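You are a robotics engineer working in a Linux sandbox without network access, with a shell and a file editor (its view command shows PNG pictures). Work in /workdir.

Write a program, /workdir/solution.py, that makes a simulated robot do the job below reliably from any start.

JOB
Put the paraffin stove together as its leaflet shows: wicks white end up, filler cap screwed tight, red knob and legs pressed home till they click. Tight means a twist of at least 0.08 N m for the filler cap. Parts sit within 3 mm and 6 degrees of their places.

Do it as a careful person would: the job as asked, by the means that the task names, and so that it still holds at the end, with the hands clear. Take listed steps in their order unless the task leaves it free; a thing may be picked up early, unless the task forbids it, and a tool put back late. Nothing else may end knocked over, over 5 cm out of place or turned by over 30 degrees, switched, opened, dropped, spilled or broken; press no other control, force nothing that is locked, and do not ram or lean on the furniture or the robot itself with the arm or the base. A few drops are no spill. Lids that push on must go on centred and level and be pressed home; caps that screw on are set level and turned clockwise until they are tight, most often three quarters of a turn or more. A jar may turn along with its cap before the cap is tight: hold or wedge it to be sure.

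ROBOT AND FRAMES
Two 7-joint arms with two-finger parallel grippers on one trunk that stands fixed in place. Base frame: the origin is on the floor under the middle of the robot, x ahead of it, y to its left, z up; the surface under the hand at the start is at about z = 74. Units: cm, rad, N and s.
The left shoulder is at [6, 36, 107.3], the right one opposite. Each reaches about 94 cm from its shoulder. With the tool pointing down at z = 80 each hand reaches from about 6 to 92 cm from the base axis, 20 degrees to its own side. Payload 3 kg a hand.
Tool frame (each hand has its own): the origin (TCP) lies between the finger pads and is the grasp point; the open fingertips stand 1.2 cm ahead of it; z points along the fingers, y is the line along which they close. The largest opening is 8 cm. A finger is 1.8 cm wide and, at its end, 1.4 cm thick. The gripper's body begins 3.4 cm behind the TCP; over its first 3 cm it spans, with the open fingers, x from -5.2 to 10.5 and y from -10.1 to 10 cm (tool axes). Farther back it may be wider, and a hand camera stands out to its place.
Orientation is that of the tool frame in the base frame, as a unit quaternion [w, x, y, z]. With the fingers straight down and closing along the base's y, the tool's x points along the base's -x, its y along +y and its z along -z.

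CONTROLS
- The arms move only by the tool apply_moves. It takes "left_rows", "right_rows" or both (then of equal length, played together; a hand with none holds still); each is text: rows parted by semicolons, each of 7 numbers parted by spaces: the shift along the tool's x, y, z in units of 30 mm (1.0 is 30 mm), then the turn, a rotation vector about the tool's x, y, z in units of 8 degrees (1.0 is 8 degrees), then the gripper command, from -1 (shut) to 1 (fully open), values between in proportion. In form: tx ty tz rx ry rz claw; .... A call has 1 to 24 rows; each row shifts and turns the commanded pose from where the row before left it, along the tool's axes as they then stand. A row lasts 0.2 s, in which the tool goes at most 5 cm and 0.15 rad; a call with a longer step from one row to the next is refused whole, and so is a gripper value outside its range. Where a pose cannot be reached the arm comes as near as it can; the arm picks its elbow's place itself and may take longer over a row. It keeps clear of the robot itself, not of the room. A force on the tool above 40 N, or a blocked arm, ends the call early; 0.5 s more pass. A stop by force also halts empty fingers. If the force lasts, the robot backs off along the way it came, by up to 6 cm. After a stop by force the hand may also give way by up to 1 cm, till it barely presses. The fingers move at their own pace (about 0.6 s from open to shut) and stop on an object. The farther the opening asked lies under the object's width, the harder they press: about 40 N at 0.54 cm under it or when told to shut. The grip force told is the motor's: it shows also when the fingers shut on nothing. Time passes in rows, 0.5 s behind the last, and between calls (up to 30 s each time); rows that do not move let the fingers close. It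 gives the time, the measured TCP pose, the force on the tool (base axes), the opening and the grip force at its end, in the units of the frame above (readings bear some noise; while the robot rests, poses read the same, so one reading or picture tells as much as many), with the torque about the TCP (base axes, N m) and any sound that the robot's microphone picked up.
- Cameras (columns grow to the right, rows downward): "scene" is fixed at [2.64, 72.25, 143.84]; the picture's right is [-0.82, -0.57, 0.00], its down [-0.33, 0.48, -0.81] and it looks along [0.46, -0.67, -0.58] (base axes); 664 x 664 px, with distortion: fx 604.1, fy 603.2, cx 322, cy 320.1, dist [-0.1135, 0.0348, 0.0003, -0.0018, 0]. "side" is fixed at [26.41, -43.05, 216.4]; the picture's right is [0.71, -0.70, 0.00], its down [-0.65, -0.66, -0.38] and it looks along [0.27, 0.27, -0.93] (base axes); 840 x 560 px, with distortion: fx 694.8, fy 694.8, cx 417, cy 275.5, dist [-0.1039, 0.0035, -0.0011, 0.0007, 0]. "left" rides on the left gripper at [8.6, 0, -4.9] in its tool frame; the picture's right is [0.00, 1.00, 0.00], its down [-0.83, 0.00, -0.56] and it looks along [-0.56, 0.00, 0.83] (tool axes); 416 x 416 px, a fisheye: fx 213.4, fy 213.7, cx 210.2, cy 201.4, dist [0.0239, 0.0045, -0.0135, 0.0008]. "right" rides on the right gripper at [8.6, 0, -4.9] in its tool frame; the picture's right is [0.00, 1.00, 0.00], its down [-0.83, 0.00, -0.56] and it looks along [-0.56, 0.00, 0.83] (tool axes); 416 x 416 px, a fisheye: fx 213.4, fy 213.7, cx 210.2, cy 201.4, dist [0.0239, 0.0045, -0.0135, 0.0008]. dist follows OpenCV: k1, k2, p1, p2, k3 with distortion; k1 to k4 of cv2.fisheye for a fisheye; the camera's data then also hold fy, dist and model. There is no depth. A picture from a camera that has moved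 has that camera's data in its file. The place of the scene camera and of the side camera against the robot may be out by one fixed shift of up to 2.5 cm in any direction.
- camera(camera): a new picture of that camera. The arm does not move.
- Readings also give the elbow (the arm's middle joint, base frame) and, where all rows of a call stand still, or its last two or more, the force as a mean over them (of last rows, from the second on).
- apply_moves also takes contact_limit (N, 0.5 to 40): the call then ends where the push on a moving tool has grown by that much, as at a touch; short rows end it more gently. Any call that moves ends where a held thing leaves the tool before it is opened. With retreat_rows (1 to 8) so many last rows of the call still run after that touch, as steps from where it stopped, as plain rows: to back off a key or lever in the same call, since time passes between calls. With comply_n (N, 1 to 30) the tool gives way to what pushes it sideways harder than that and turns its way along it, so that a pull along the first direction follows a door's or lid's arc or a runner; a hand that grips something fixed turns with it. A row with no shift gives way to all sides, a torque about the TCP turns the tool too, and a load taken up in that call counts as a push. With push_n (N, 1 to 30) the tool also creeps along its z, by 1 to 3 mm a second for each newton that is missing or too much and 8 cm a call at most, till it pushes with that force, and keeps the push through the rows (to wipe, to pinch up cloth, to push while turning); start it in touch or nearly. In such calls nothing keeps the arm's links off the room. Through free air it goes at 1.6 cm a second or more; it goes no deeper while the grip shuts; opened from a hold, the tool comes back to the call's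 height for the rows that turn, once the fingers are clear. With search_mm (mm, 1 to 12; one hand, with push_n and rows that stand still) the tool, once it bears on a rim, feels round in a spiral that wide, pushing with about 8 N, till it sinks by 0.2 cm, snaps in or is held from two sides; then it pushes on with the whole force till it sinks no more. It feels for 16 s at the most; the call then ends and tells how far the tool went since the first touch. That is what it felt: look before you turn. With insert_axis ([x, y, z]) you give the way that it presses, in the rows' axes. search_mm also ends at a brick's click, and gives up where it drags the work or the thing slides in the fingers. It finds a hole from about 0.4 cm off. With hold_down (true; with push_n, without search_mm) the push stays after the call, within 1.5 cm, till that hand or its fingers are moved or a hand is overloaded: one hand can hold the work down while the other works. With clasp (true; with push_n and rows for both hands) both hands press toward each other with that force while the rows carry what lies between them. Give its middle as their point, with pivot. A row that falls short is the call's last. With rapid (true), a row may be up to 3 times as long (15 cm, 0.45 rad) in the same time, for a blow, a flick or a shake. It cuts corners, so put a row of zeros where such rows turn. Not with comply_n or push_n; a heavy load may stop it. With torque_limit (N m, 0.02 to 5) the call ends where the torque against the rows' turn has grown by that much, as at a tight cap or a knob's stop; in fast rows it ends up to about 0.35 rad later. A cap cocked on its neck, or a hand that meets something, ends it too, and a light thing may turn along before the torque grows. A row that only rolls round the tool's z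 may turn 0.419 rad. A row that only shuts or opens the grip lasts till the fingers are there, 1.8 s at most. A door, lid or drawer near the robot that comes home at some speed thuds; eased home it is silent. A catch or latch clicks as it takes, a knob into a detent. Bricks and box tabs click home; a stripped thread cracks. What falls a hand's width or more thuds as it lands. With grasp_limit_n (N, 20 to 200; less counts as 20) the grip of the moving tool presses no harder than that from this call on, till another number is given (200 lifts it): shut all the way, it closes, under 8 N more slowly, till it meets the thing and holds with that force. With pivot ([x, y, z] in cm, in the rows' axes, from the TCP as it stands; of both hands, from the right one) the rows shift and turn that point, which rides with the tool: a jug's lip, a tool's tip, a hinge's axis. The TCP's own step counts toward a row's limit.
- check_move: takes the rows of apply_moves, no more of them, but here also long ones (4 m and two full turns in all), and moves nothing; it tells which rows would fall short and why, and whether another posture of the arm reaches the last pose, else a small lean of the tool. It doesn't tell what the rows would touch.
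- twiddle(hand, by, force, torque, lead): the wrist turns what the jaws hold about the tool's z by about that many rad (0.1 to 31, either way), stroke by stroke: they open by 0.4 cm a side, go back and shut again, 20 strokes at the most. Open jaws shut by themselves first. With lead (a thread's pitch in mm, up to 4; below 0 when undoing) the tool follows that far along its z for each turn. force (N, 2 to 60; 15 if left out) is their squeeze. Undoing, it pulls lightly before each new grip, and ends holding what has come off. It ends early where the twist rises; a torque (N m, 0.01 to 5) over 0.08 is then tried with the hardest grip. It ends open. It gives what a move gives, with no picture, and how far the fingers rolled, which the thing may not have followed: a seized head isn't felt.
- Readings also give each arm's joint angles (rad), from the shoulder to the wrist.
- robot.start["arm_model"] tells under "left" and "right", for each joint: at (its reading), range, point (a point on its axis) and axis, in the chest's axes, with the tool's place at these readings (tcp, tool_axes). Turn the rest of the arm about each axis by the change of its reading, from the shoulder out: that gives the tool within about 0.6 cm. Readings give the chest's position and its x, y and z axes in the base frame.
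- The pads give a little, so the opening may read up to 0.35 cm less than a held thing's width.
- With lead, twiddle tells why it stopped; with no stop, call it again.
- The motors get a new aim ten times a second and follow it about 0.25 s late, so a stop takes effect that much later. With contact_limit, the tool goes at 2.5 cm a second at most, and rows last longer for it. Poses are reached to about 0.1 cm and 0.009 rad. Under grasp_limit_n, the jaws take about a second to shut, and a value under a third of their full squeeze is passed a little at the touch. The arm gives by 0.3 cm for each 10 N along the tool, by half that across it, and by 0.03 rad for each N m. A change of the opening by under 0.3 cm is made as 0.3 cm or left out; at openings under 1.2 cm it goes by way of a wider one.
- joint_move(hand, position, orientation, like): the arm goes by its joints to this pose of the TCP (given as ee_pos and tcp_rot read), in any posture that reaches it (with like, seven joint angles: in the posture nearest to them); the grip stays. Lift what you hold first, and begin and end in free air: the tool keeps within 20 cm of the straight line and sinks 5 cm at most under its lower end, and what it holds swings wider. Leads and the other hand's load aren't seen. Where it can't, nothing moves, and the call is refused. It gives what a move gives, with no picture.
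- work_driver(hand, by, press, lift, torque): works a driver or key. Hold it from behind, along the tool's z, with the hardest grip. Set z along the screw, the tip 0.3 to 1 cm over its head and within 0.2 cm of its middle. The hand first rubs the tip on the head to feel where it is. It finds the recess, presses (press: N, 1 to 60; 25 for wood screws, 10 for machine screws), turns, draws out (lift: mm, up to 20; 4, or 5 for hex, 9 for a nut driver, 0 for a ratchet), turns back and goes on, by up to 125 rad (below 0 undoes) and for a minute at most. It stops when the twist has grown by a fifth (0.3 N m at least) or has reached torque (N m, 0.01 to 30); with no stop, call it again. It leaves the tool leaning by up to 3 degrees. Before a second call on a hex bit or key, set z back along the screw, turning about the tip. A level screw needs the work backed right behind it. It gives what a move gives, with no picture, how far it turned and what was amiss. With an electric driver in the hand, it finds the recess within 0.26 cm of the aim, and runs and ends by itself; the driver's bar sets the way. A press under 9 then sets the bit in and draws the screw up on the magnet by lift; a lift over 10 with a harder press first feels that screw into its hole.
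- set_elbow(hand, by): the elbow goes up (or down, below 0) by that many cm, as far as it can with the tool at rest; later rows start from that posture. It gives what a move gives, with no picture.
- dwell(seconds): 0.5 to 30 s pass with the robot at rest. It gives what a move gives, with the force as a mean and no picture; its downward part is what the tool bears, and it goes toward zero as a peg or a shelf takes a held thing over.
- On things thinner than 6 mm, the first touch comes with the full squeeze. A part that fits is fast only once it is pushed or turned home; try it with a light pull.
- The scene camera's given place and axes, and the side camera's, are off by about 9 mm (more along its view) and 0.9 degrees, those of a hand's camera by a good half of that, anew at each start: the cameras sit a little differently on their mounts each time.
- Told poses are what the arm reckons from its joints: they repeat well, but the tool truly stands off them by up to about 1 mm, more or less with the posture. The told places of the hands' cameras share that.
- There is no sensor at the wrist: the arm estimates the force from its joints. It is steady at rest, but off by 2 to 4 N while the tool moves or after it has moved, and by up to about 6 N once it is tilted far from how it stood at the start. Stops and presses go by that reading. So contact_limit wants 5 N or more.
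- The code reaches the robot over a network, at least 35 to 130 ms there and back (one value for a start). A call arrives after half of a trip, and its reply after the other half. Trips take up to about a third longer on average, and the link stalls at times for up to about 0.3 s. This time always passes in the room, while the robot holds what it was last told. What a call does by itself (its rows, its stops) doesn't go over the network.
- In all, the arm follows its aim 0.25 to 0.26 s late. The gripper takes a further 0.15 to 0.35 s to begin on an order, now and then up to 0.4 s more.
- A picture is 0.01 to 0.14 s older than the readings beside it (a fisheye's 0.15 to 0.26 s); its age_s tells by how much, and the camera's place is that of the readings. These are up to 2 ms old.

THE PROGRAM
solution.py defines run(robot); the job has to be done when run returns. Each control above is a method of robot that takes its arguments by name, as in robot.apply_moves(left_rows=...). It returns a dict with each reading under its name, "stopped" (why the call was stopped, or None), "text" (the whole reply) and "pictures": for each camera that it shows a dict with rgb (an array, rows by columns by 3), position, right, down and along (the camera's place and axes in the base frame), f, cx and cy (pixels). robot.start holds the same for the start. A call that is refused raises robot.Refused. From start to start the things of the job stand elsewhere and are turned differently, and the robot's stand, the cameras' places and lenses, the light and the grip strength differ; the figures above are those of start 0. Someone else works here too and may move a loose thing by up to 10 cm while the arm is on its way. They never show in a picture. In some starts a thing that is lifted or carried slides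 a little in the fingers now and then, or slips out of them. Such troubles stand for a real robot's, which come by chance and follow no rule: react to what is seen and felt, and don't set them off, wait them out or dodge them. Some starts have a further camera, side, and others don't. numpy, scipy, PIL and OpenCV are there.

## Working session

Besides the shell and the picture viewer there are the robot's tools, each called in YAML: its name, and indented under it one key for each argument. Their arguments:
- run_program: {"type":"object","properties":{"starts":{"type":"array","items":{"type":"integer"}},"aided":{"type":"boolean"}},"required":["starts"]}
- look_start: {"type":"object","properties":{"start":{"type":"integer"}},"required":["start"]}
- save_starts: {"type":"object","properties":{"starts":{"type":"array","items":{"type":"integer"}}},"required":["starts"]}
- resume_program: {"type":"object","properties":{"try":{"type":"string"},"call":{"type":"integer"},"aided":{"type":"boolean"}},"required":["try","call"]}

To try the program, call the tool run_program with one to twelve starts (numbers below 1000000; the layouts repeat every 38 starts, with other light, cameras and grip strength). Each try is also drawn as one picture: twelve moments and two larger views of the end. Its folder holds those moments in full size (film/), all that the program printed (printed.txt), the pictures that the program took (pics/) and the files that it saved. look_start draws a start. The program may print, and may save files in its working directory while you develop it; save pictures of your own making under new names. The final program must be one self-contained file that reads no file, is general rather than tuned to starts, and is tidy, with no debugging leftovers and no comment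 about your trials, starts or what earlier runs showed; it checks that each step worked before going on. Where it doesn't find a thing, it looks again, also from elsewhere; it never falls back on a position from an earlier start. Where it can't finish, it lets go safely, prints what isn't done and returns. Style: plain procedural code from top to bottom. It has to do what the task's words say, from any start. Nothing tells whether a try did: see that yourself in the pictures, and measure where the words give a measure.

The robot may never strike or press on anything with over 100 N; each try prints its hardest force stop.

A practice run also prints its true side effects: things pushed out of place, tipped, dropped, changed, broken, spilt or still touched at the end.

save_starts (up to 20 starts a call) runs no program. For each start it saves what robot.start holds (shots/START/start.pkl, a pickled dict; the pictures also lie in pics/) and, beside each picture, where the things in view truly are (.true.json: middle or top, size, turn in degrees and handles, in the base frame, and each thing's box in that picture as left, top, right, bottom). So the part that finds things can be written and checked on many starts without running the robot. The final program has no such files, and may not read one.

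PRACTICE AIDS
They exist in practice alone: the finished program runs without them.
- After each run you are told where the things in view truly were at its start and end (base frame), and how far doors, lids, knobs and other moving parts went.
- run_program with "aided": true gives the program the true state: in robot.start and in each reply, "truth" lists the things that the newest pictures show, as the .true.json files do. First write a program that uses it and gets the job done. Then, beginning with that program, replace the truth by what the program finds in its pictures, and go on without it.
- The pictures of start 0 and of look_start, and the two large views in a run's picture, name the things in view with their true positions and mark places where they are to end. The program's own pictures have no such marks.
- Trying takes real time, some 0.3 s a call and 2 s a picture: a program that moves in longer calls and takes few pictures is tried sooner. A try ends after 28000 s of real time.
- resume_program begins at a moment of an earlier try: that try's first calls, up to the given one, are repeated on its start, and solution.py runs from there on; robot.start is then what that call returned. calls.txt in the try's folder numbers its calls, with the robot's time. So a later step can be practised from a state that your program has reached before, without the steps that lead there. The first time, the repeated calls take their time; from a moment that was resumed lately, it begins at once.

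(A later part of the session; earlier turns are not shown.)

```bash
cd /workdir && cat src/a_head.py src/b_motion.py src/c_camera.py
```

```text
"""Puts the wick stove together in the order of its leaflet. Lengths are in cm, angles in rad."""
import math

import cv2
import numpy as np
from scipy.ndimage import map_coordinates
from scipy.spatial.transform import Rotation

UP = np.array([0.0, 0.0, 1.0])
EYE = np.eye(3)
DOWN = np.diag([-1.0, 1.0, -1.0])
SIDE = {'left': 1.0, 'right': -1.0}
OTHER = {'left': 'right', 'right': 'left'}
TABLE, BOARD = 74.0, 75.2
BOARD_HALF = (16.45, 42.9)
CRUISE, ALOFT = 88.5, 120.0
LENS = np.array([8.6, 0.0, -4.9])
FAR = 1e3
CELL = 0.3
STROKE = math.pi / 3
THIRD = 2 * math.pi / 3
WOOD = np.array([0.40, 0.35, 0.25])

# Places on the tank: radius, bearing in degrees and height above its foot.
MIDDLE = (0.0, 0.0, 0.0)
NECK = (10.2, -40.0, 6.4)
SPINDLE = (10.2, -140.0, 6.8)
TUBES = [(3.9, 22.5 + 45.0 * k, 7.8) for k in range(8)]
SOCKETS = [(9.2, 30.0 + 120.0 * k, 7.2) for k in range(3)]

# Weights of red, green and blue. Wood comes to about zero in 'red' and 'brass'; grey and white are below zero in 'brass'.
TINTS = {'light': np.array([1.0, 1.0, 1.0]), 'green': np.array([-3.0, 3.0, 0.0]), 'red': np.array([3.0, -6.0, 3.0]),
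         'brass': np.array([0.0, 3.0, -4.2]), 'blue': np.array([0.0, 0.0, 3.0])}

state = {}


class Trouble(Exception):
    """A step went wrong and has to be begun again."""


# ---------------------------------------------------------------- geometry

def vec(*values):
    return np.array(values, float)


def norm(v):
    return float(np.linalg.norm(v))


def unit(v):
    return np.asarray(v, float) / (norm(v) + 1e-12)


def turn(w):
    return Rotation.from_rotvec(w).as_matrix()


def turn_of(R):
    return Rotation.from_matrix(R).as_rotvec()


def swing(a, b):
    """The shortest rotation that takes direction a to direction b."""
    axis = np.cross(a, b)
    if norm(axis) < 1e-9:
        axis = np.cross(a, [0.6, 0.8, 0.0])
    return turn(unit(axis) * angle(a, b))


def angle(a, b):
    return math.acos(np.clip(unit(a) @ unit(b), -1.0, 1.0))


def wrap(a):
    return (a + math.pi) % (2 * math.pi) - math.pi


def flat(a):
    return vec(math.cos(a), math.sin(a), 0.0)


def bearing(v):
    return math.atan2(v[1], v[0])


def at_height(p, z):
    return vec(p[0], p[1], z)


def spun(a):
    return np.array([[math.cos(a), -math.sin(a), 0.0], [math.sin(a), math.cos(a), 0.0], [0.0, 0.0, 1.0]])


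def upright(yaw):
    """Fingers straight down, the camera looking along the given bearing."""
    return spun(yaw) @ DOWN


def compose(outer, inner):
    return outer[0] + outer[1] @ inner[0], outer[1] @ inner[1]


def inverse(pose):
    return -pose[1].T @ pose[0], pose[1].T


def raised(pose, by):
    return pose[0] + UP * by, pose[1]


def pointing(axis):
    """A frame with z along the axis and y level."""
    return spun(bearing(axis)) @ turn([0.0, angle(UP, axis), 0.0])


def polar(place):
    return place[0] * flat(math.radians(place[1])) + UP * place[2]


def on_tank(place):
    p, R = state['tank']
    return p + R @ polar(place)


# ---------------------------------------------------------------- moving
# A pose is a pair of a position and a rotation matrix.

def call(name, **arguments):
    try:
        state['reading'] = getattr(state['robot'], name)(**arguments)
    except state['robot'].Refused as refusal:
        raise Trouble(str(refusal))
    state['heard'] += ' ' + str(state['reading'].get('heard') or '')
    return state['reading']


def read(hand, name):
    return np.array(state['reading'][hand + '_' + name], float)


def tool(hand):
    w, x, y, z = read(hand, 'tcp_rot')
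    return read(hand, 'ee_pos'), Rotation.from_quat([x, y, z, w]).as_matrix()


def shoulder(hand):
    return vec(6.0, 36.0 * SIDE[hand], 107.3)


def easy_yaw(hand, p):
    """The yaw in the middle of the wrist's range."""
    return bearing(p - shoulder(hand)) - 0.8 * SIDE[hand]


def wrist(hand, pose):
    p, R = pose
    behind_hand = p - 20.7 * R[:, 2]
    way = shoulder(hand) - behind_hand
    return behind_hand + 8.8 * unit(way - (way @ R[:, 2]) * R[:, 2])


def stretch(hand, pose):
    return norm(wrist(hand, pose) - shoulder(hand))


def bend(hand, pose):
    """How far the tool is bent down from the line of the forearm, with the elbow up."""
    way, z = wrist(hand, pose) - shoulder(hand), pose[1][:, 2]
    at_wrist = math.acos(np.clip((39.3 ** 2 - 32.7 ** 2 + way @ way) / (2 * 39.3 * norm(way)), -1.0, 1.0))
    return math.pi - angle(UP, way) - at_wrist - 0.21 - math.atan2(z @ flat(bearing(way)), -z[2])


def yaw_and_lean(hand, pose):
    """Splits an orientation into a yaw within the wrist's range and a lean from the vertical."""
    p, R = pose
    lean = swing(-UP, R[:, 2])
    return easy_yaw(hand, p) + wrap(bearing(-(lean.T @ R)[:, 0]) - easy_yaw(hand, p)), turn_of(lean)


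def between(hand, start, end, step, sweep=0.145):
    """The poses of a straight move, in steps no longer than step and sweep."""
    (yaw0, lean0), (yaw1, lean1) = yaw_and_lean(hand, start), yaw_and_lean(hand, end)
    if abs(wrap(yaw1 - yaw0)) < 0.3:
        yaw1 = yaw0 + wrap(yaw1 - yaw0)
    count = max(1, math.ceil(max(norm(end[0] - start[0]) / step, (abs(yaw1 - yaw0) + norm(lean1 - lean0)) / sweep)))
    return [(start[0] + (end[0] - start[0]) * t, turn(lean0 + (lean1 - lean0) * t) @ upright(yaw0 + (yaw1 - yaw0) * t))
            for t in np.arange(1, count + 1) / count]


def rows_through(hand, poses, step, sweep=0.145):
    path = [tool(hand)]
    for pose in poses:
        path += between(hand, path[-1], pose, step, sweep)
    return [np.r_[R0.T @ (p1 - p0) / 3.0, turn_of(R0.T @ R1) / math.radians(8)]
            for (p0, R0), (p1, R1) in zip(path, path[1:])]


def as_text(hand, rows):
    claw = state['jaws'][hand] / 4.0 - 1.0
    return '; '.join(' '.join('%.5f' % v for v in [*row, claw]) for row in rows)


def play(hand, rows, **options):
    for k in range(0, len(rows), 24):
        reply = call('apply_moves', **{hand + '_rows': as_text(hand, rows[k:k + 24])}, **options)
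        if reply['stopped'] or 'out of reach' in reply['text']:
            break
    return reply


def still(count):
    return [np.zeros(6)] * count


def in_reach(hand, poses):
    rows = rows_through(hand, poses, 200.0, 1.1)
    try:
        return 'every row is in reach' in state['robot'].check_move(**{hand + '_rows': as_text(hand, rows)})['text']
    except state['robot'].Refused:
        return False


def touch(hand, pose, step, limit):
    """Moves until the push on the tool has grown by the limit; tells whether it has."""
    stopped = play(hand, rows_through(hand, [pose], step) + still(2), contact_limit=limit)['stopped']
    if stopped and 'left the tool' in stopped:
        raise Trouble(stopped)
    return bool(stopped)


def misses(hand, pose):
    p, R = tool(hand)
    return max(norm(p - pose[0]), 10 * norm(turn_of(R.T @ pose[1])))


def move(hand, *poses, step=4.0, **options):
    """Goes through the poses in straight lines."""
    for way in (poses, poses[-1:]):
        stopped = play(hand, rows_through(hand, way, step) + still(2), **options)['stopped']
        if stopped:
            raise Trouble(stopped)
        if misses(hand, poses[-1]) < 0.6:
            return
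        if misses(hand, poses[-1]) > 2.0:
            break
    raise Trouble('the %s hand did not get to its place' % hand)


def lower(hand, pose, step, limit):
    """Goes down to a pose, feeling for things in the way; a first stop may be the arm's own friction."""
    if touch(hand, pose, step, limit):
        note('NOTE stop', tool(hand)[0] - pose[0], read(hand, 'ft_force'), state['reading']['stopped'][:20], round(stretch(hand, pose), 1))
        move(hand, raised(tool(hand), 0.5), step=0.5)
        move(hand, pose, step=0.3, contact_limit=25)
        note('NOTE then', tool(hand)[0] - pose[0], read(hand, 'ft_force'))
    elif misses(hand, pose) > 0.6:
        raise Trouble('the %s hand did not get down to its place' % hand)


def jaws(hand, width):
    state['jaws'][hand] = float(np.clip(width, 0.0, 8.0))
    play(hand, still(4))
    return float(read(hand, 'opening'))


# ---------------------------------------------------------------- seeing

def make_shot(hand, picture):
    rgb = cv2.GaussianBlur(np.asarray(picture['rgb'], np.float32), (0, 0), 0.6) * state['balance'][hand]
    shot = {'hand': hand, 'rgb': rgb, 'tool': tool(hand), 'gap': float(read(hand, 'opening')),
            'eye': np.array(picture['position'], float),
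            'axes': np.array([picture['right'], picture['down'], picture['along']], float).T,
            'focus': vec(picture['f'], picture['fy']), 'centre': vec(picture['cx'], picture['cy']),
            'lens': np.array(picture['dist'], float), 'layers': {}}
    shot['clear'] = clear_view(shot)
    return shot


def look(hand):
    return make_shot(hand, state['robot'].camera(camera=hand)['pictures'][hand])


def tint(shot, name):
    """How much of a colour each pixel has, whatever its brightness."""
    return (shot['rgb'] @ TINTS[name] / (shot['rgb'].sum(2) + 30.0)).astype(np.float32)


def camera(shot):
    """The camera's true place and axes: the told ones, corrected by how it sits on its mount."""
    mount = state['mount'][shot['hand']]
    return shot['eye'] + shot['axes'] @ mount[:3], shot['axes'] @ turn(mount[3:])


def lens_gain(shot, theta):
    k, t = shot['lens'], theta * theta
    return 1 + t * (k[0] + t * (k[1] + t * (k[2] + t * k[3])))


def project(shot, points):
    eye, axes = camera(shot)
    q = (np.asarray(points) - eye) @ axes
    radius = np.hypot(q[..., 0], q[..., 1]) + 1e-9
    theta = np.minimum(np.arctan2(radius, q[..., 2]), 1.45)
    return q[..., :2] * (theta * lens_gain(shot, theta) / radius)[..., None] * shot['focus'] + shot['centre']


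def sight(shot, pixels):
    """The directions in which the pixels look."""
    q = (np.asarray(pixels, float) - shot['centre']) / shot['focus']
    radius = np.linalg.norm(q, axis=-1) + 1e-9
    theta = radius
    for _ in range(6):
        theta = radius / lens_gain(shot, np.minimum(theta, 1.45))
    rays = np.concatenate([q * (np.sin(theta) / radius)[..., None], np.cos(theta)[..., None]], -1)
    return rays @ camera(shot)[1].T


def on_level(shot, pixels, z):
    eye, rays = camera(shot)[0], sight(shot, pixels)
    return eye + rays * ((z - eye[2]) / np.minimum(rays[..., 2], -0.05))[..., None]


def corners(xs, ys, zs):
    return np.array([[x, y, z] for x in xs for y in ys for z in zs], float)


def clear_view(shot):
    """The part of a picture that neither the lens's rim nor the hand itself covers."""
    height, width = shot['rgb'].shape[:2]
    mask = np.zeros((height, width), np.uint8)
    cv2.circle(mask, tuple(int(v) for v in shot['centre']), int(1.09 * shot['focus'][0]), 1, -1)
    mask[:3], mask[:, :3], mask[:, -3:] = 0, 0, 0
    p, R = shot['tool']
    half = shot['gap'] / 2
    edge = project(shot, p + np.array([[3.0, y, -3.3] for y in np.linspace(-12, 12, 13)]) @ R.T)
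    cv2.fillPoly(mask, [np.vstack([edge, [[width * 2, height], [-width, height]]]).astype(np.int32)], 0)
    for side in (-1, 1):
        tip = corners((-1, 1), (side * (half - 0.05), side * (half + 1.55)), (1.3, -1.0))
        root = corners((-1.1, 1.1), (side * (half + 0.4), side * (half + 3.0)), (-2.0, -3.6))
        for piece in (tip, np.vstack([tip[1::2], root])):
            cv2.fillConvexPoly(mask, cv2.convexHull(project(shot, p + piece @ R.T).astype(np.int32)), 0)
    return mask.astype(np.float32)


def sample(image, pixels):
    if image.ndim == 3:
        return np.stack([sample(image[..., k], pixels) for k in range(3)], -1)
    return map_coordinates(image, [pixels[..., 1], pixels[..., 0]], order=1, mode='constant')


def ramp(values, low, high):
    return np.clip((values - low) / (high - low), 0.0, 1.0).astype(np.float32)


def layer(shot, name):
    """How well each pixel matches a kind of surface, from 0 to 1."""
    if name not in shot['layers']:
        red, green, brass = (tint(shot, colour) for colour in ('red', 'green', 'brass'))
        light = np.log(shot['rgb'].sum(2) + 20.0)
        if name == 'dark':
            hollow = cv2.morphologyEx(light, cv2.MORPH_BLACKHAT, np.ones((25, 25), np.uint8))
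            match = ramp(hollow, 0.25, 0.7) * ramp(green, 0.15, 0.05) * ramp(brass, 0.15, 0.0)
        elif name == 'rim':
            blue = np.log(shot['rgb'][..., 2] + 15.0)
            match = ramp(cv2.morphologyEx(blue, cv2.MORPH_TOPHAT, np.ones((7, 7), np.uint8)), 0.08, 0.3)
        else:
            match = {'red': ramp(red, 0.45, 0.9), 'green': ramp(green, 0.0, 0.2), 'pale': ramp(brass, -0.1, -0.25),
                     'brass': ramp(brass, 0.22, 0.45) * ramp(green, 0.12, 0.02) * ramp(red, 0.1, -0.1),
                     'wood': ramp(brass, -0.2, -0.1) * ramp(green, 0.02, -0.05),
                     'light': ramp(light, 5.0, 6.7)}[name]
        shot['layers'][name] = match
    return shot['layers'][name]


# ---------------------------------------------------------------- searching the table
# A mark is (kind of surface, height above the board, weight, shape); a shape is a ring's radii or a box's bounds.

def grid(middle, reach):
    """Ground points round a middle, as rows along x and columns along y."""
    xs, ys = (middle[k] + np.arange(-reach[k], reach[k] + CELL / 2, CELL) for k in (0, 1))
    return np.stack([*np.meshgrid(xs, ys, indexing='ij'), np.zeros((len(xs), len(ys)))], -1)


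def from_above(shots, name, points):
    """A kind of surface laid over points of one height and summed over the shots, and the sum of their weights."""
    total, weight = 0.0, 0.0
    for shot in shots:
        pixels = project(shot, points).astype(np.float32)
        ways = camera(shot)[0] - points
        seen = cv2.remap(shot['clear'], pixels, None, cv2.INTER_LINEAR)
        seen = seen * (np.maximum(ways[..., 2], 0.0) / np.linalg.norm(ways, axis=-1)) ** 2
        total, weight = total + seen * cv2.remap(layer(shot, name), pixels, None, cv2.INTER_LINEAR), weight + seen
    return total / (weight + 1e-3), np.minimum(weight / 0.3, 1.0)


def kernel(shape, heading):
    cells = math.ceil((shape[1] if len(shape) == 2 else math.hypot(*np.abs(shape).reshape(2, 2).max(1))) / CELL)
    x, y = np.meshgrid(*[np.arange(-cells, cells + 1) * CELL] * 2, indexing='ij')
    u, v = x * math.cos(heading) + y * math.sin(heading), y * math.cos(heading) - x * math.sin(heading)
    if len(shape) == 2:
        inside = (np.hypot(u, v) >= shape[0]) & (np.hypot(u, v) <= shape[1])
    else:
        inside = (u >= shape[0]) & (u <= shape[1]) & (v >= shape[2]) & (v <= shape[3])
    return inside.astype(np.float32) / inside.sum()


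def hunt(shots, marks, points, headings=(0.0,), allowed=True, count=1, apart=2.5):
    """The places where the marks show best, as (score, point, heading)."""
    plans = {(name, z): from_above(shots, name, points + UP * (BOARD + z)) for name, z in {m[:2] for m in marks}}
    scores = np.zeros((len(headings), *points.shape[:2]))
    for k, heading in enumerate(headings):
        for name, z, weight, shape in marks:
            match, seen = plans[name, z]
            total, share = (cv2.filter2D(np.float32(image), -1, kernel(shape, heading), borderType=cv2.BORDER_CONSTANT)
                            for image in (match * seen, seen))
            scores[k] += weight * total / np.maximum(share, 0.6)
    best = np.where(allowed, scores.max(0), -9.0)
    found = []
    for _ in range(count):
        i, j = np.unravel_index(np.argmax(best), best.shape)
        found.append((float(best[i, j]), points[i, j], headings[scores[:, i, j].argmax()]))
        best[np.linalg.norm(points - points[i, j], axis=-1) < apart] = -9.0
    return found


# ---------------------------------------------------------------- fitting outlines to pictures
# An outline is a list of curves in a part's own frame: (tint, kind, points, tangents, outward normals).
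# The kind is +1 where the tint is higher inside, -1 where it is lower and 'line' for a thin bright line.
# The tint 'any' takes every change of colour for an edge.

def circle(middle, radius, count):
    a = (np.arange(count) + 0.5) * 2 * math.pi / max(count, 1)
    normals = np.stack([np.cos(a), np.sin(a), 0 * a], 1)
    return middle + radius * normals, np.cross(UP, normals), normals


def stroke(start, end, normal, count):
    return np.linspace(start, end, count), np.tile(unit(end - start), (count, 1)), np.tile(normal, (count, 1))


def joined(curves):
    return tuple(np.concatenate(column) for column in zip(*curves))


def only(curve, keep):
    return tuple(array[keep] for array in curve)


def facing(eye, curve):
    return ((eye - curve[0]) * curve[2]).sum(1) > 0


def cylinder(eye, radius, low, high, count, ends=(True, True), sides=8):
    """The silhouette of a cylinder round the z axis."""
    pieces = []
    for z, sign, wanted in ((low, -1, ends[0]), (high, 1, ends[1])):
        points, tangents, normals = rim = circle(UP * z, radius, count)
        keep = (facing(eye, rim) != ((eye[2] - z) * sign > 0)) & wanted
        pieces.append((points[keep], tangents[keep], normals[keep] + sign * UP))
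    distance = math.hypot(eye[0], eye[1])
    for side in (-1, 1) if distance > 1.1 * radius else ():
        normal = flat(bearing(eye) + side * math.acos(radius / distance))
        inset = (high - low) / sides / 2
        pieces.append(stroke(radius * normal + UP * (low + inset), radius * normal + UP * (high - inset), normal, sides))
    return joined(pieces)


def behind(eye, points, foot, axis, radius, length):
    """Which points a cylinder hides from the eye."""
    start = eye - foot
    ways = points - eye
    h0, dh = start @ axis, ways @ axis + 1e-9
    a, b = start - h0 * axis, ways - np.outer(dh, axis)
    ends = np.sort(np.stack([-h0 / dh, (length - h0) / dh]), 0)
    low, high = np.maximum(ends[0], 0.0), np.minimum(ends[1], 0.985)
    t = np.clip(-(b @ a) / ((b * b).sum(1) + 1e-9), low, np.maximum(low, high))
    return (low < high) & (np.linalg.norm(a + t[:, None] * b, axis=1) < radius)


def edges(shot, outline, pose, reach, screens):
    """Looks across the outline for edges: the points, the pixels they move per cm, the gaps and their weights."""
    p, R = pose
    eye = camera(shot)[0]
    steps = np.arange(-reach - 2, reach + 2.01, 0.5)
    found = [(np.zeros((0, 3)), np.zeros((0, 3)), np.zeros(0), np.zeros(0))]
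    for name, kind, points, tangents, normals in outline((eye - p) @ R):
        points = p + points @ R.T
        pixels = project(shot, points)
        keep = sample(shot['clear'], pixels) > 0.99
        for screen in shot.get('screens', screens):
            keep &= ~behind(eye, points, *screen)
        if not keep.any():
            continue
        points, pixels, tangents, normals = points[keep], pixels[keep], tangents[keep] @ R.T, normals[keep] @ R.T
        rates = (project(shot, points[:, None] + 0.01 * np.eye(3)) - pixels[:, None]) / 0.01
        along = np.einsum('ni,nij->nj', tangents, rates)
        across = np.stack([along[:, 1], -along[:, 0]], 1) / (np.linalg.norm(along, axis=1)[:, None] + 1e-9)
        across *= np.where(np.einsum('ni,nij,nj->n', normals, rates, across) < 0, -1.0, 1.0)[:, None]
        zoom = np.maximum(1.0, 15.0 / np.linalg.norm(points - eye, axis=1))[:, None]
        line = pixels[:, None] + steps[:, None] * (across * zoom)[:, None]
        colours = sample(shot['rgb'], line)
        colours = colours / (colours.sum(2).mean(1) + 60.0)[:, None, None]
        if name == 'any':
            fall = colours[:, 2:-6] - colours[:, 6:-2]
            response = np.abs(fall.sum(2)) / 2 + 3 * np.abs(fall - fall.mean(2, keepdims=True)).sum(2)
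        elif kind == 'line':
            response = (2 * colours[:, 4:-4] - colours[:, :-8] - colours[:, 8:]) @ TINTS[name]
        else:
            response = (colours[:, 2:-6] - colours[:, 6:-2]) @ TINTS[name] * kind
        response = response * (sample(shot['clear'], line[:, 4:-4]) > 0.99)
        offsets = steps[4:-4]
        best = np.clip((response * np.exp(-0.7 * (offsets / reach) ** 2)).argmax(1), 1, len(offsets) - 2)
        a, b, c = (response[np.arange(len(best)), best + k] for k in (-1, 0, 1))
        gaps = offsets[best] + 0.25 * np.clip((c - a) / np.maximum(2 * b - a - c, 1e-6), -2, 2)
        weights = ramp(b, 0.02, 0.12) * (b > np.maximum(a, c) - 0.1 * b)
        found.append((points, np.einsum('nij,nj->ni', rates, across / zoom), gaps, weights))
    return joined(found)


def fit(shots, outline, pose, slack, reaches=(8, 5, 3, 2, 2), screens=(), about=None, mount=False):
    """Moves a pose until its outline lies on the pictures' edges; returns it and the share of edges that agree.

    slack tells how far the pose may be off, in shift and in turn, along and about the frame given as about.
    With mount the camera's seat on the hand is fitted too.
    """
    p, R = pose
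    pivot, frame = about or (p, np.eye(3))
    hand = shots[0]['hand']
    slack = np.r_[slack, [0.7] * 3 + [0.012] * 3] if mount else np.array(slack, float)
    moved = np.r_[np.zeros(6), state['mount'][hand]][:len(slack)]
    for reach in reaches:
        blocks = []
        for shot in shots:
            points, rates, gaps, weights = edges(shot, outline, (p, R), reach, screens)
            eye, axes = camera(shot)
            J = np.hstack([rates @ frame, np.cross(points - pivot, rates) @ frame,
                           -rates @ axes, -np.cross(points - eye, rates) @ axes])
            blocks.append((J[:, :len(slack)], gaps, weights))
        J, gaps, weights = joined(blocks)
        if len(gaps) < 8:
            return (p, R), 0.0
        change = np.zeros(len(slack))
        for scale in (reach, reach / 2, reach / 3, reach / 4, reach / 4):
            w = weights / (1 + ((gaps - J @ change) / scale) ** 2) ** 2 / max(1.0, reach / 2)
            change = np.linalg.solve(J.T @ (J * w[:, None]) + np.diag(slack ** -2.0),
                                     J.T @ (w * gaps) - moved / slack ** 2)
        shift, twist, moved = frame @ change[:3], turn(frame @ change[3:6]), moved + change
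        p, R, pivot = pivot + twist @ (p - pivot) + shift, twist @ R, pivot + shift
        if mount:
            state['mount'][hand] = moved[6:]
    whole = sum(len(curve[2]) for shot in shots for curve in outline((camera(shot)[0] - p) @ R))
    return (p, R), float(np.sum(weights * (np.abs(gaps - J @ change) < 0.9)) / max(len(gaps), 0.3 * whole))
```

```bash
cd /workdir && cat src/d_tank.py src/e_parts.py src/f_find.py
```

```text
# ---------------------------------------------------------------- the tank, the board and the leaflet

def tank_silhouette(eye):
    """Where the lines of sight graze the tank's rounded upper or lower edge."""
    middles, tangents, normals = circle(UP * 4.38, 10.85, 90)
    for upper in (True, False):
        out, up = ((eye - middles) * normals).sum(1), eye[2] - middles[:, 2]
        slope = np.arctan2(up, out) - np.arccos(1.0 / np.maximum(np.hypot(out, up), 1.0))
        middles[upper & (slope < 0), 2] = 1.27
    normals = normals * np.cos(slope)[:, None] + UP * np.sin(slope)[:, None]
    return middles + normals, tangents, normals


def tank_outline(eye):
    done = state['done']
    curves = [('green', 1, *tank_silhouette(eye))]
    if ('heat shield', 0) not in done:
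        curves.append(('green', -1, *circle(UP * 6.32, 7.67, 70)))
    for k, tube in enumerate(TUBES):
        if ('wick', k) not in done and ('inner sleeve', 0) not in done:
            curves.append(('light', 'line', *circle(polar(tube), 0.70, 12)))
    for k, socket in enumerate(SOCKETS):
        if ('leg', k) not in done:
            curves.append(('light', 'line', *circle(polar(socket), 0.845, 20)))
    if ('filler cap', 0) not in done:
        curves.append(('light', 1, *circle(polar(NECK), 0.76, 16)))
    if ('red knob', 0) not in done:
        curves.append(('green', -1, *circle(polar(SPINDLE) - UP * 1.4, 0.85, 16)))
    for name, k in done if ('inner sleeve', 0) in done else ():
        if name in ('filler cap', 'red knob', 'leg'):
            foot = at_height(polar(PARTS[name]['places'][k]), PARTS[name].get('home', PARTS[name]['seat']))
            curves += [(*curve[:2], curve[2] + foot, *curve[3:]) for curve in outline_of(name)(eye - foot)]
    return curves


def tank_middle(shots):
    """Where a green ring round a grey or covered middle shows best, and how well."""
    marks = [('green', 5.3, 1.0, (8.3, 11.2)), ('green', 5.3, -0.5, (0.0, 7.0)), ('wood', 5.3, -1.0, (0.0, 7.0))]
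    score, middle, _ = hunt(shots, marks, grid((62, 0), (42, 56)))[0]
    return middle, score


def tank_yaw(shots, middle):
    """The yaw that puts the neck and the spindle on the spots that are neither green nor grey."""
    ring = circle(at_height(middle, BOARD + 5.7), 1.0, 360)[2]
    profile = np.zeros(360)
    for shot in shots:
        spots = ramp(tint(shot, 'green'), 0.05, -0.05) * np.maximum(ramp(tint(shot, 'brass'), 0.0, 0.3), layer(shot, 'red'))
        for radius in (9.8, 10.2, 10.6):
            profile += sample(spots * shot['clear'], project(shot, at_height(middle, BOARD + 5.7) + radius * ring))
    profile = sum(np.roll(profile, k) for k in range(-4, 5))
    score = np.sqrt(np.roll(profile, -int(NECK[1]))) + np.sqrt(np.roll(profile, -int(SPINDLE[1])))
    return math.radians(np.argmax(score) + 0.5)


def white_balance(shots, middle):
    """The gains that give the board round the tank its usual colour."""
    ring = circle(middle, 15.0, 120)[0]
    colours = np.concatenate([sample(shot['rgb'] * (layer(shot, 'wood') * shot['clear'] > 0.9)[..., None],
                                     project(shot, ring)) for shot in shots])
    colours = colours[(colours[:, 0] > 60) & (colours[:, 0] < 250)]
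    lightest = colours[colours[:, 1] / colours[:, 0] >= np.median(colours[:, 1] / colours[:, 0])]
    return np.float32(WOOD / np.median(lightest / lightest.sum(1, keepdims=True), 0))


def board_outline(eye):
    curves = []
    for k in range(4):
        normal, along = flat(k * math.pi / 2), flat((k + 1) * math.pi / 2)
        middle, half = normal * BOARD_HALF[k % 2], 0.95 * along * BOARD_HALF[1 - k % 2]
        curves.append(stroke(middle - half, middle + half, normal, int(norm(half))))
    edge = joined(curves)
    return [('light', 1, *only(edge, ~facing(eye, edge)))]


def find_board(shots):
    a, b = BOARD_HALF
    bands = [((a - 2, a, -b, b), (a, a + 2, -b, b)), ((-a, 2 - a, -b, b), (-a - 2, -a, -b, b)),
             ((-a, a, b - 2, b), (-a, a, b, b + 2)), ((-a, a, -b, 2 - b), (-a, a, -b - 2, -b))]
    marks = [('light', 0.0, weight, shape) for band in bands for weight, shape in zip((1.0, -1.0), band)]
    points = grid(state['tank'][0], (32, 66))
    under_tank = (np.abs(points - state['tank'][0])[..., :2] < [10, 18]).all(-1)
    _, middle, yaw = hunt(shots, marks, points, np.radians(np.arange(-10, 11, 1.0)), under_tank)[0]
    p, R = fit(shots, board_outline, (at_height(middle, BOARD), spun(yaw)), [1, 1, 0.001, 1e-4, 1e-4, 0.02])[0]
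    return at_height(p, BOARD), spun(bearing(R[:, 0]))


def find_leaflet(shots):
    """The middle of the leaflet's foot and the way it leans."""
    points = grid(state['tank'][0] + vec(20, -20, 0), (30, 55))
    marks = [('pale', TABLE - BOARD, 1.0, (0, 2, -20, 20)), ('wood', TABLE - BOARD, 1.0, (-2, 0, -20, 20)),
             ('wood', TABLE - BOARD, -1.0, (0, 2, -20, 20)), ('wood', TABLE - BOARD, 0.3, (0, 2, 22, 26))]
    behind_board = ((points - state['board'][0]) @ state['board'][1])[..., 0] > BOARD_HALF[0]
    _, foot, yaw = hunt(shots, marks, points, np.radians(np.arange(-15, 16, 2.0)), behind_board)[0]
    return at_height(foot, TABLE), spun(yaw)


def view_pose(target, yaw, ahead, above, lean=(0.0, 0.0)):
    """A pose from which the target lies so far towards the camera's side of the fingers and so far beyond them."""
    R = upright(yaw) @ turn([*lean, 0.0])
    return target - R[:, 0] * ahead - R[:, 2] * above, R


# ---------------------------------------------------------------- the parts
# A part's own frame has its origin in the middle of its lower end and z along its axis.

def pan_outline(eye):
    curves = [cylinder(eye, 10.64, 0.0, 1.7, 90)]
    for z in (0.0, 1.7):
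        points, tangents, normals = rim = circle(UP * z, 10.22, 90)
        curves.append(only((points, tangents, -normals), facing(eye, rim) == (z > 0)))
    for k in range(3):
        boss = 9.2 * flat(k * THIRD)
        points, tangents, normals = cylinder(eye - boss, 1.1, 0.0, 1.17, 20, sides=2)
        curves.append(only((points + boss, tangents, normals), np.linalg.norm((points + boss)[:, :2], axis=1) < 9.3))
        curves.append(circle(boss + UP * 1.17, 0.42, 8))
        along = flat((k + 0.5) * THIRD)
        for normal in (np.cross(UP, along), np.cross(along, UP)):
            z = 0.86 if eye @ normal > 0.19 else 2.7
            curves.append(stroke(3.8 * along + 0.19 * normal + UP * z, 8.5 * along + 0.19 * normal + UP * z, normal, 10))
    return [('light', -1, *joined(curves))]


def leg_outline(eye, bare):
    shaft = cylinder(eye, 0.58, 0.15 if bare else 2.5, 11.0, 24, (bare, False), 16)
    step = only(cylinder(eye, 0.5, 11.0, 11.12, 24, (False, True), 1), slice(0, 12))
    step = only(step, np.abs(step[0] @ unit(np.cross(UP, eye))) > 0.42)
    return joined([shaft, step, cylinder(eye, 0.35, 11.5, 12.2, 0, sides=2), cylinder(eye, 0.18, 12.5, 12.6, 12, (False, True), 1)])


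def wick_outline(eye, bare):
    collar = circle(UP * 3.7, 0.45, 24)
    collar = only((*collar[:2], np.tile(UP, (24, 1))), facing(eye, collar))
    if bare:
        sides = 'any', 1, *joined([cylinder(eye, 0.4, 0.1, 1.0, 24, (True, False), 1), cylinder(eye, 0.49, 0.8, 3.5, 0)])
    else:
        sides = 'brass', 1, *cylinder(eye, 0.49, 1.6, 3.5, 12, (False, False), 6)
    return [sides, ('brass', 1, *collar), ('brass', -1, *cylinder(eye, 0.38, 3.9, 4.7, 16, (False, True), 2))]


def outline_of(name, bare=False):
    """A part's outline; bare adds the lower end, which a rack or a guide would hide."""
    def outline(eye):
        if name == 'filler cap':
            shape = cylinder(eye, 1.44, 0.08, 1.72, 36, sides=3)
            return [('brass', 1, *shape), ('any', 1, *shape)]
        if name == 'red knob':
            return [('red', 1, *cylinder(eye, 1.3, 0.0, 1.85, 36, sides=3))]
        if name == 'wick':
            return wick_outline(eye, bare)
        if name == 'leg':
            return [('any' if bare else 'light', -1, *leg_outline(eye, bare))]
        if name == 'inner sleeve':
            shape = cylinder(eye, 2.8, 0.0, 8.14, 40, (True, False), 12)
            lid = circle(UP * 8.14, 2.8, 40)
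            return [('any', 1, *shape), ('brass', -1, *only(lid, (eye[2] > 10.0) | facing(eye, lid)))]
        if name == 'outer sleeve':
            return [('blue', 'line', *circle(UP * 8.19, 5.145, 70)), ('any', 1, *cylinder(eye, 5.22, 0.0, 8.0, 50, (True, False)))]
        if name == 'heat shield':
            return [('blue', 'line', *circle(UP * 9.5, 7.32, 80)), ('green', 1, *cylinder(eye, 7.35, 0.0, 9.0, 60, (True, False)))]
        return pan_outline(eye)
    return outline


def spot(name, z, inner, around):
    return [(name, z, 1.0, (0.0, inner)), (name, z, -1.0, (around, around + 0.7))]


def hoop(name, z, radius, width):
    return [(name, z, 1.0, (radius - width, radius + width)), (name, z, -0.5, (radius + 1.2, radius + 2.0)),
            (name, z, -0.5, (radius - 2.0, radius - 1.2))]


def bar(name, z, length, width):
    return [(name, z, 1.0, (-length, length, -width, width)), (name, z, -0.5, (-length, length, width + 1.0, width + 1.7)),
            (name, z, -0.5, (-length, length, -width - 1.7, -width - 1.0)),
            (name, z, -0.25, (length + 1.0, length + 1.7, -width, width)),
            (name, z, -0.25, (-length - 1.7, -length - 1.0, -width, width))]


# In the order of the leaflet. radius, height, wall: its size; places: where it belongs on the tank;
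# seat, entry: the height of its lower end above the tank's foot when it is home and when it meets its guide;
# width: the opening when it is held; grips: the heights to hold it at; beside: where, if not on its axis;
# standing, lying: the marks by which it is found; sure: the share of its edges that have to be seen.
PARTS = {
    'filler cap': dict(radius=1.5, height=1.8, places=[NECK], seat=5.6, home=5.25, entry=6.4, caught=0.3, hover=4.0, width=2.85, grips=(1.45, 1.75),
                       standing=spot('brass', 0.5, 1.0, 2.4), sure=0.4),
    'red knob': dict(radius=1.35, height=1.85, places=[SPINDLE], seat=5.5, entry=6.8, caught=1.15, hover=4.5, width=2.7, grips=(1.45, 1.75),
                     standing=spot('red', 0.5, 1.0, 2.4), sure=0.4),
    'wick': dict(radius=0.5, height=4.7, places=TUBES, seat=6.35, entry=7.8, caught=1.25, hover=7.0, width=0.86, grips=(3.2, 3.6, 4.1),
                 standing=spot('pale', 4.4, 0.31, 0.9) + spot('brass', 2.5, 0.31, 1.5),
                 rod=('brass', 3.7), rack=(2.2, 2.2, 1.2), level_grips=(2.6, 3.2), sure=0.4),
    'inner sleeve': dict(radius=2.85, height=8.6, places=[MIDDLE], seat=6.4, entry=7.8, caught=0.4, hover=7.0, width=5.63, grips=(7.2, 6.2),
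                         standing=spot('pale', 8.2, 2.4, 3.6), lying=bar('pale', 2.2, 3.9, 2.2), sure=0.4),
    'outer sleeve': dict(radius=5.25, height=8.2, wall=0.25, places=[MIDDLE], seat=6.35, entry=7.2, caught=0.8, hover=11.0, width=0.3,
                         grips=(7.2,), beside=[(0, 5.12), (0, -5.12)], standing=hoop('rim', 7.9, 5.15, 0.3), sure=0.3),
    'heat shield': dict(radius=7.42, height=9.5, wall=0.25, places=[MIDDLE], seat=6.35, entry=7.2, caught=0.8, hover=11.0, width=0.3,
                        grips=(8.5,), beside=[(0, 7.28), (0, -7.28)],
                        standing=hoop('pale', 9.2, 7.3, 0.3) + [('green', 4.5, 0.5, (7.0, 7.6))], sure=0.3),
    'leg': dict(radius=0.6, height=12.6, places=SOCKETS, seat=5.2, entry=7.2, caught=1.5, hover=5.0, width=1.14, grips=(10.3, 11.0),
                standing=[mark for z in (3.5, 7.0, 10.5) for mark in spot('dark', z, 0.31, 1.5)],
                rod=('dark', 12.0), rack=(2.05, 2.75, 2.0), level_grips=(6.3, 7.5, 9.0), sure=0.4),
    'pan support': dict(radius=10.65, height=2.75, wall=0.45, places=[MIDDLE], seat=16.35, entry=17.8, caught=0.5, hover=4.5, width=0.38,
                        grips=(2.0,), beside=[(4.3, 0), (-4.3, 0), (5.8, 0), (-5.8, 0)],
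                        standing=hoop('dark', 0.8, 10.45, 0.3), sure=0.35),
}
SQUAT = ('filler cap', 'red knob')
RACKED = ('wick', 'leg')
CLICKING = ('red knob', 'leg')


def seat_of(item):
    name, k = item
    return at_height(on_tank(PARTS[name]['places'][k]), state['tank'][0][2] + PARTS[name]['seat'])


def home_of(item):
    """A part's pose on the stove; the bosses of the pan support lie over the sockets."""
    return seat_of(item), state['tank'][1] @ spun(math.radians(SOCKETS[0][1]))


def middle_of(name, pose):
    return pose[0] + pose[1][:, 2] * PARTS[name]['height'] / 2


def tilt_of(pose):
    return angle(UP, pose[1][:, 2])


def flipped(name, pose):
    return pose[0] + pose[1][:, 2] * PARTS[name]['height'], pointing(-pose[1][:, 2])


def has_fallen(name, pose):
    return name in RACKED and tilt_of(pose) > 0.1


# ---------------------------------------------------------------- finding the parts
# state['loose'] holds, for each kind of part, the poses of those that are not on the stove yet.

LEVEL = [1.0, 1.0, 0.02, 1e-3, 1e-3, 0.3]
FREE = [1.0, 1.0, 0.5, 0.3, 0.3, 0.3]


def past_edge(point):
    """How far a point lies outside the board, and the way out."""
    p, R = state['board']
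    local = (point - p) @ R
    over = np.abs(local[:2]) - BOARD_HALF
    k = int(np.argmax(over))
    return over[k], R[:, k] * np.sign(local[k])


def across_edge(name, point, z, yaw):
    """The pose of a part that stands on both the table and the board's edge, with its axis at height z over the point."""
    radius, height = PARTS[name]['radius'] - 0.05, PARTS[name]['height']
    over, out = past_edge(point)
    tilts = np.linspace(math.asin((BOARD - TABLE) / (2 * radius)), 0.7, 200)
    feet = (BOARD - TABLE) / np.tan(tilts) - radius * np.cos(tilts)
    steady = np.minimum.accumulate(feet + height / 2 * np.sin(tilts)) > 0
    tilt = tilts[np.argmin(np.abs(feet + z * np.sin(tilts) - over) + FAR * ~steady)]
    foot = at_height(point - out * z * math.sin(tilt), TABLE + radius * math.sin(tilt))
    return foot, turn(np.cross(UP, out) * tilt) @ spun(yaw)


def standing_poses(name, point, yaw=0.0):
    """The ways a part can stand with its middle near a point: on the board, on the table or across the edge."""
    radius = PARTS[name]['radius']
    over = past_edge(point)[0]
    poses = [(at_height(point, BOARD), spun(yaw))] if over < 1.0 else []
    if over > radius - 1.0:
        poses.append((at_height(point, TABLE), spun(yaw)))
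    if -0.7 < over < radius + 1.5 and name not in RACKED:
        poses.append(across_edge(name, point, PARTS[name]['height'] * (0.5 if name in SQUAT else 0.9), yaw))
    return poses


def lying_pose(name, point, heading):
    level = BOARD if past_edge(point)[0] < 0 else TABLE
    middle = at_height(point, level + PARTS[name]['radius'] - 0.03)
    return middle - flat(heading) * PARTS[name]['height'] / 2, pointing(flat(heading))


def fit_part(shots, name, pose, slack, reaches=(6, 4, 3, 2, 2)):
    """Fits a part's pose; a round part does not turn about its own axis."""
    about = middle_of(name, pose), np.eye(3)
    pose, quality = fit(shots, outline_of(name, has_fallen(name, pose)), pose, slack, reaches, screens_but(name), about)
    return (pose if name == 'pan support' else (pose[0], pointing(pose[1][:, 2]))), quality


def screens_but(name):
    """The cylinders that can hide something: the tank and the big parts."""
    screens = [(state['tank'][0], UP, 11.3, 5.3)]
    for other in ('inner sleeve', 'outer sleeve', 'heat shield'):
        if other != name and (other, 0) in state['done']:
            screens.append((seat_of((other, 0)), UP, PARTS[other]['radius'] + 0.1, PARTS[other]['height']))
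    return screens


def fit_resting(shots, name, pose):
    """Fits a part that rests as the first guess does; a pose in which it could not stay counts for less."""
    radius, height = PARTS[name]['radius'], PARTS[name]['height']
    pose, quality = fit_part(shots, name, pose, LEVEL)
    slanting = 0.03 < tilt_of(pose) < 1.0
    for _ in range(2 * slanting):
        pose = across_edge(name, middle_of(name, pose), height / 2, bearing(pose[1][:, 0]))
        pose, quality = fit_part(shots, name, pose, LEVEL, (4, 3, 2, 2))
    over = past_edge(middle_of(name, pose))[0]
    if slanting:
        can_stay = -0.3 < over < radius + 0.8
    elif placed(pose, hull_of(name))[:, 2].min() > BOARD - 0.5:
        can_stay = over < 0.3
    else:
        can_stay = over > min(radius, height / 2) - 0.25
    return pose, quality * (1.0 - 0.05 * slanting if can_stay else 0.7)


def best_pose(shots, name, guesses):
    """The best of several first guesses; a part that fits none of them well may lean on something else."""
    pose, quality = max((fit_resting(shots, name, guess) for guess in guesses), key=lambda result: result[1])
    if name not in RACKED:
        free, better = fit_part(shots, name, pose, FREE, (4, 3, 2, 2))
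        if better > quality + (0.25 if name in SQUAT else 0.08):
            return free, better
    return pose, quality


def guesses_at(name, point):
    yaws = np.arange(8) * THIRD / 8 if name == 'pan support' else [0.0]
    guesses = [guess for yaw in yaws for guess in standing_poses(name, point, yaw)]
    if name in SQUAT:
        guesses += [lying_pose(name, point, heading) for heading in np.arange(4) * math.pi / 4]
    return guesses


def agreement(shots, colour, points):
    """The share of the pictures that show a kind of surface at the points; one or two alone count for less."""
    total, count = 0.0, 0.0
    for shot in shots:
        pixels = project(shot, points).astype(np.float32)
        seen = cv2.remap(shot['clear'], pixels, None, cv2.INTER_LINEAR)
        total, count = total + seen * cv2.remap(layer(shot, colour), pixels, None, cv2.INTER_LINEAR), count + seen
    return total / np.maximum(count, 2.2 + 0.1 * len(shots))


def leaning_in(shots, name, hole):
    """First guesses for a wick or leg that leans in a hole of its rack."""
    slopes = grid((0, 0), (7.2, 7.2)) / 8.0 + UP
    deepest = PARTS[name]['rack'][2]
    ways, mouth = slopes / np.linalg.norm(slopes, axis=-1, keepdims=True), hole + UP * (deepest + 0.1)
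    scores = sum(agreement(shots, colour, mouth + ways * (z - 1.0)) for colour, z, weight, _ in PARTS[name]['standing'] if weight > 0)
    way = ways.reshape(-1, 3)[np.argmax(cv2.blur(scores, (3, 3)))]
    return [(mouth - way * depth, pointing(way)) for depth in np.arange(0.2, deepest + 0.1, 0.5)] * bool(scores.max() > 0.7)


def best_rod(cloud, radius, length):
    """The points that make up the rod with the most points in it and the fewest close round it."""
    pairs = cloud[np.random.default_rng(0).integers(len(cloud), size=(2, 40000))]
    spans = np.linalg.norm(pairs[0] - pairs[1], axis=1)
    best, most = np.zeros(len(cloud), bool), 0.0
    for start, end in zip(*pairs[:, (spans > 0.55 * length) & (spans < length)][:, :1500]):
        ways = cloud - (start + end) / 2
        along = ways @ unit(end - start)
        across = np.sqrt(np.abs((ways * ways).sum(1) - along ** 2)) + FAR * (np.abs(along) > 0.65 * length)
        score = np.sum(across < radius + 0.15) - 0.5 * np.sum(np.abs(across - radius - 1.0) < 0.4)
        if score > most:
            best, most = across < radius + 0.15, score
    return best


def rods_in(cloud, radius, length):
    """Lists of first guesses for the rods that a cloud of points holds."""
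    found = []
    while len(found) < 5 and len(cloud) > 20:
        rod = cloud[best_rod(cloud, radius, length)]
        if len(rod) < 5 * length:
            break
        axis = np.linalg.svd(rod - rod.mean(0), full_matrices=False)[2][0]
        middle = rod.mean(0) + axis * np.percentile((rod - rod.mean(0)) @ axis, [3, 97]).mean()
        found.append([(middle - way * (length / 2 + slide), pointing(way)) for way in (axis, -axis) for slide in (0, -0.5, 0.5)])
        cloud = cloud[distances(cloud, np.array([solid(found[-1][0], length, 0.0)])) > 1.0]
    return found


def fallen_rods(shots, name, points, allowed, standing):
    """The poses and qualities of wicks or legs that lean or lie in any way."""
    part = PARTS[name]
    colour, length = part['rod']
    solids = np.array([*room(*state['loose'][name])] + [solid(pose, part['height'], 0.9) for pose in standing])
    cloud = np.vstack([points[allowed & (agreement(shots, colour, points + UP * z) > 0.7)] + UP * z
                       for z in np.arange(TABLE + CELL, BOARD + 3.0 + length / 2, CELL)])
    cloud = cloud[::1 + len(cloud) // 30000]
    groups = rods_in(cloud[distances(cloud, solids) > 0.15], part['radius'], length)
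    groups += [leaning_in(shots, name, hole) for kind, hole in state['racks']
               if kind == name and all(norm(hole - pose[0]) > 1.0 for pose in standing)]
    found = []
    for guesses in filter(None, groups):
        fits = [fit_part(shots, name, guess, FREE, (8, 6, 4, 3, 2, 2)) for guess in guesses]
        pose, quality = max(fits, key=lambda result: result[1])
        note('rod', name, middle_of(name, pose), round(math.degrees(tilt_of(pose))), [round(q, 2) for _, q in fits])
        lowest = placed(pose, hull_of(name))[:, 2].min()
        ground = BOARD if past_edge(middle_of(name, pose))[0] < 0 and lowest > BOARD - 0.5 else TABLE
        if TABLE - 0.4 < lowest < BOARD + 2.6:
            found.append((raised(pose, max(0.0, ground - lowest)), quality - 0.12))
    return found


def missing(name):
    return len(PARTS[name]['places']) - sum(item[0] == name for item in state['done'])


def distinct(name, found):
    """Of (pose, quality, score) entries the surest for each place, the surest first."""
    kept = []
    for entry in sorted(found, key=lambda entry: -entry[1] * entry[2]):
        ways = [middle_of(name, entry[0]) - middle_of(name, other[0]) for other in kept]
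        if all(norm(way[:2]) > 2.0 * PARTS[name]['radius'] for way in ways):
            kept.append(entry)
    return kept


def candidates(shots, name, middle, reach):
    """The poses round a middle at which the pictures show this kind of part, as (pose, quality, score)."""
    part = PARTS[name]
    points = grid(at_height(middle, BOARD), np.add(reach, part['radius'] + 4.0))
    on_board = np.abs((points - state['board'][0]) @ state['board'][1])
    allowed = (on_board[..., 0] < BOARD_HALF[0] + 16) & (on_board[..., 1] < BOARD_HALF[1] + 14)
    allowed &= (np.abs(points - middle)[..., :2] <= reach).all(-1)
    allowed &= np.linalg.norm((points - state['tank'][0])[..., :2], axis=-1) > 11.0 + part['radius']
    on_leaflet = (points - state['leaflet'][0]) @ state['leaflet'][1]
    allowed &= (on_leaflet[..., 0] < 1.5 - part['radius']) | (np.abs(on_leaflet[..., 1]) > 21.0)
    wanted = missing(name)
    spots = hunt(shots, part['standing'], points, allowed=allowed, count=wanted + 3 + 5 * (name in RACKED))
    usual = max(spots[wanted - 1][0], 0.05)
    found = [(*best_pose(shots, name, guesses_at(name, point)), score) for score, point, _ in spots if score > 0.5 * usual]
    for pose in state['loose'][name]:
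        if (np.abs(middle_of(name, pose) - middle)[:2] <= reach).all():
            found.append((*fit_part(shots, name, pose, FREE if has_fallen(name, pose) else LEVEL), 0.7 * usual))
    if 'lying' in part:
        for score, point, heading in hunt(shots, part['lying'], points, np.arange(18) * math.pi / 18, allowed, 3):
            found.append((*best_pose(shots, name, [lying_pose(name, point, heading + k * math.pi) for k in (0, 1)]), score))
    standing = [pose for pose, quality, _ in distinct(name, found) if quality > 0.52 and tilt_of(pose) < 0.1]
    if name in RACKED and len(standing) < wanted:
        found += [(*result, usual) for result in fallen_rods(shots, name, points, allowed, standing)]
    return distinct(name, found)
```

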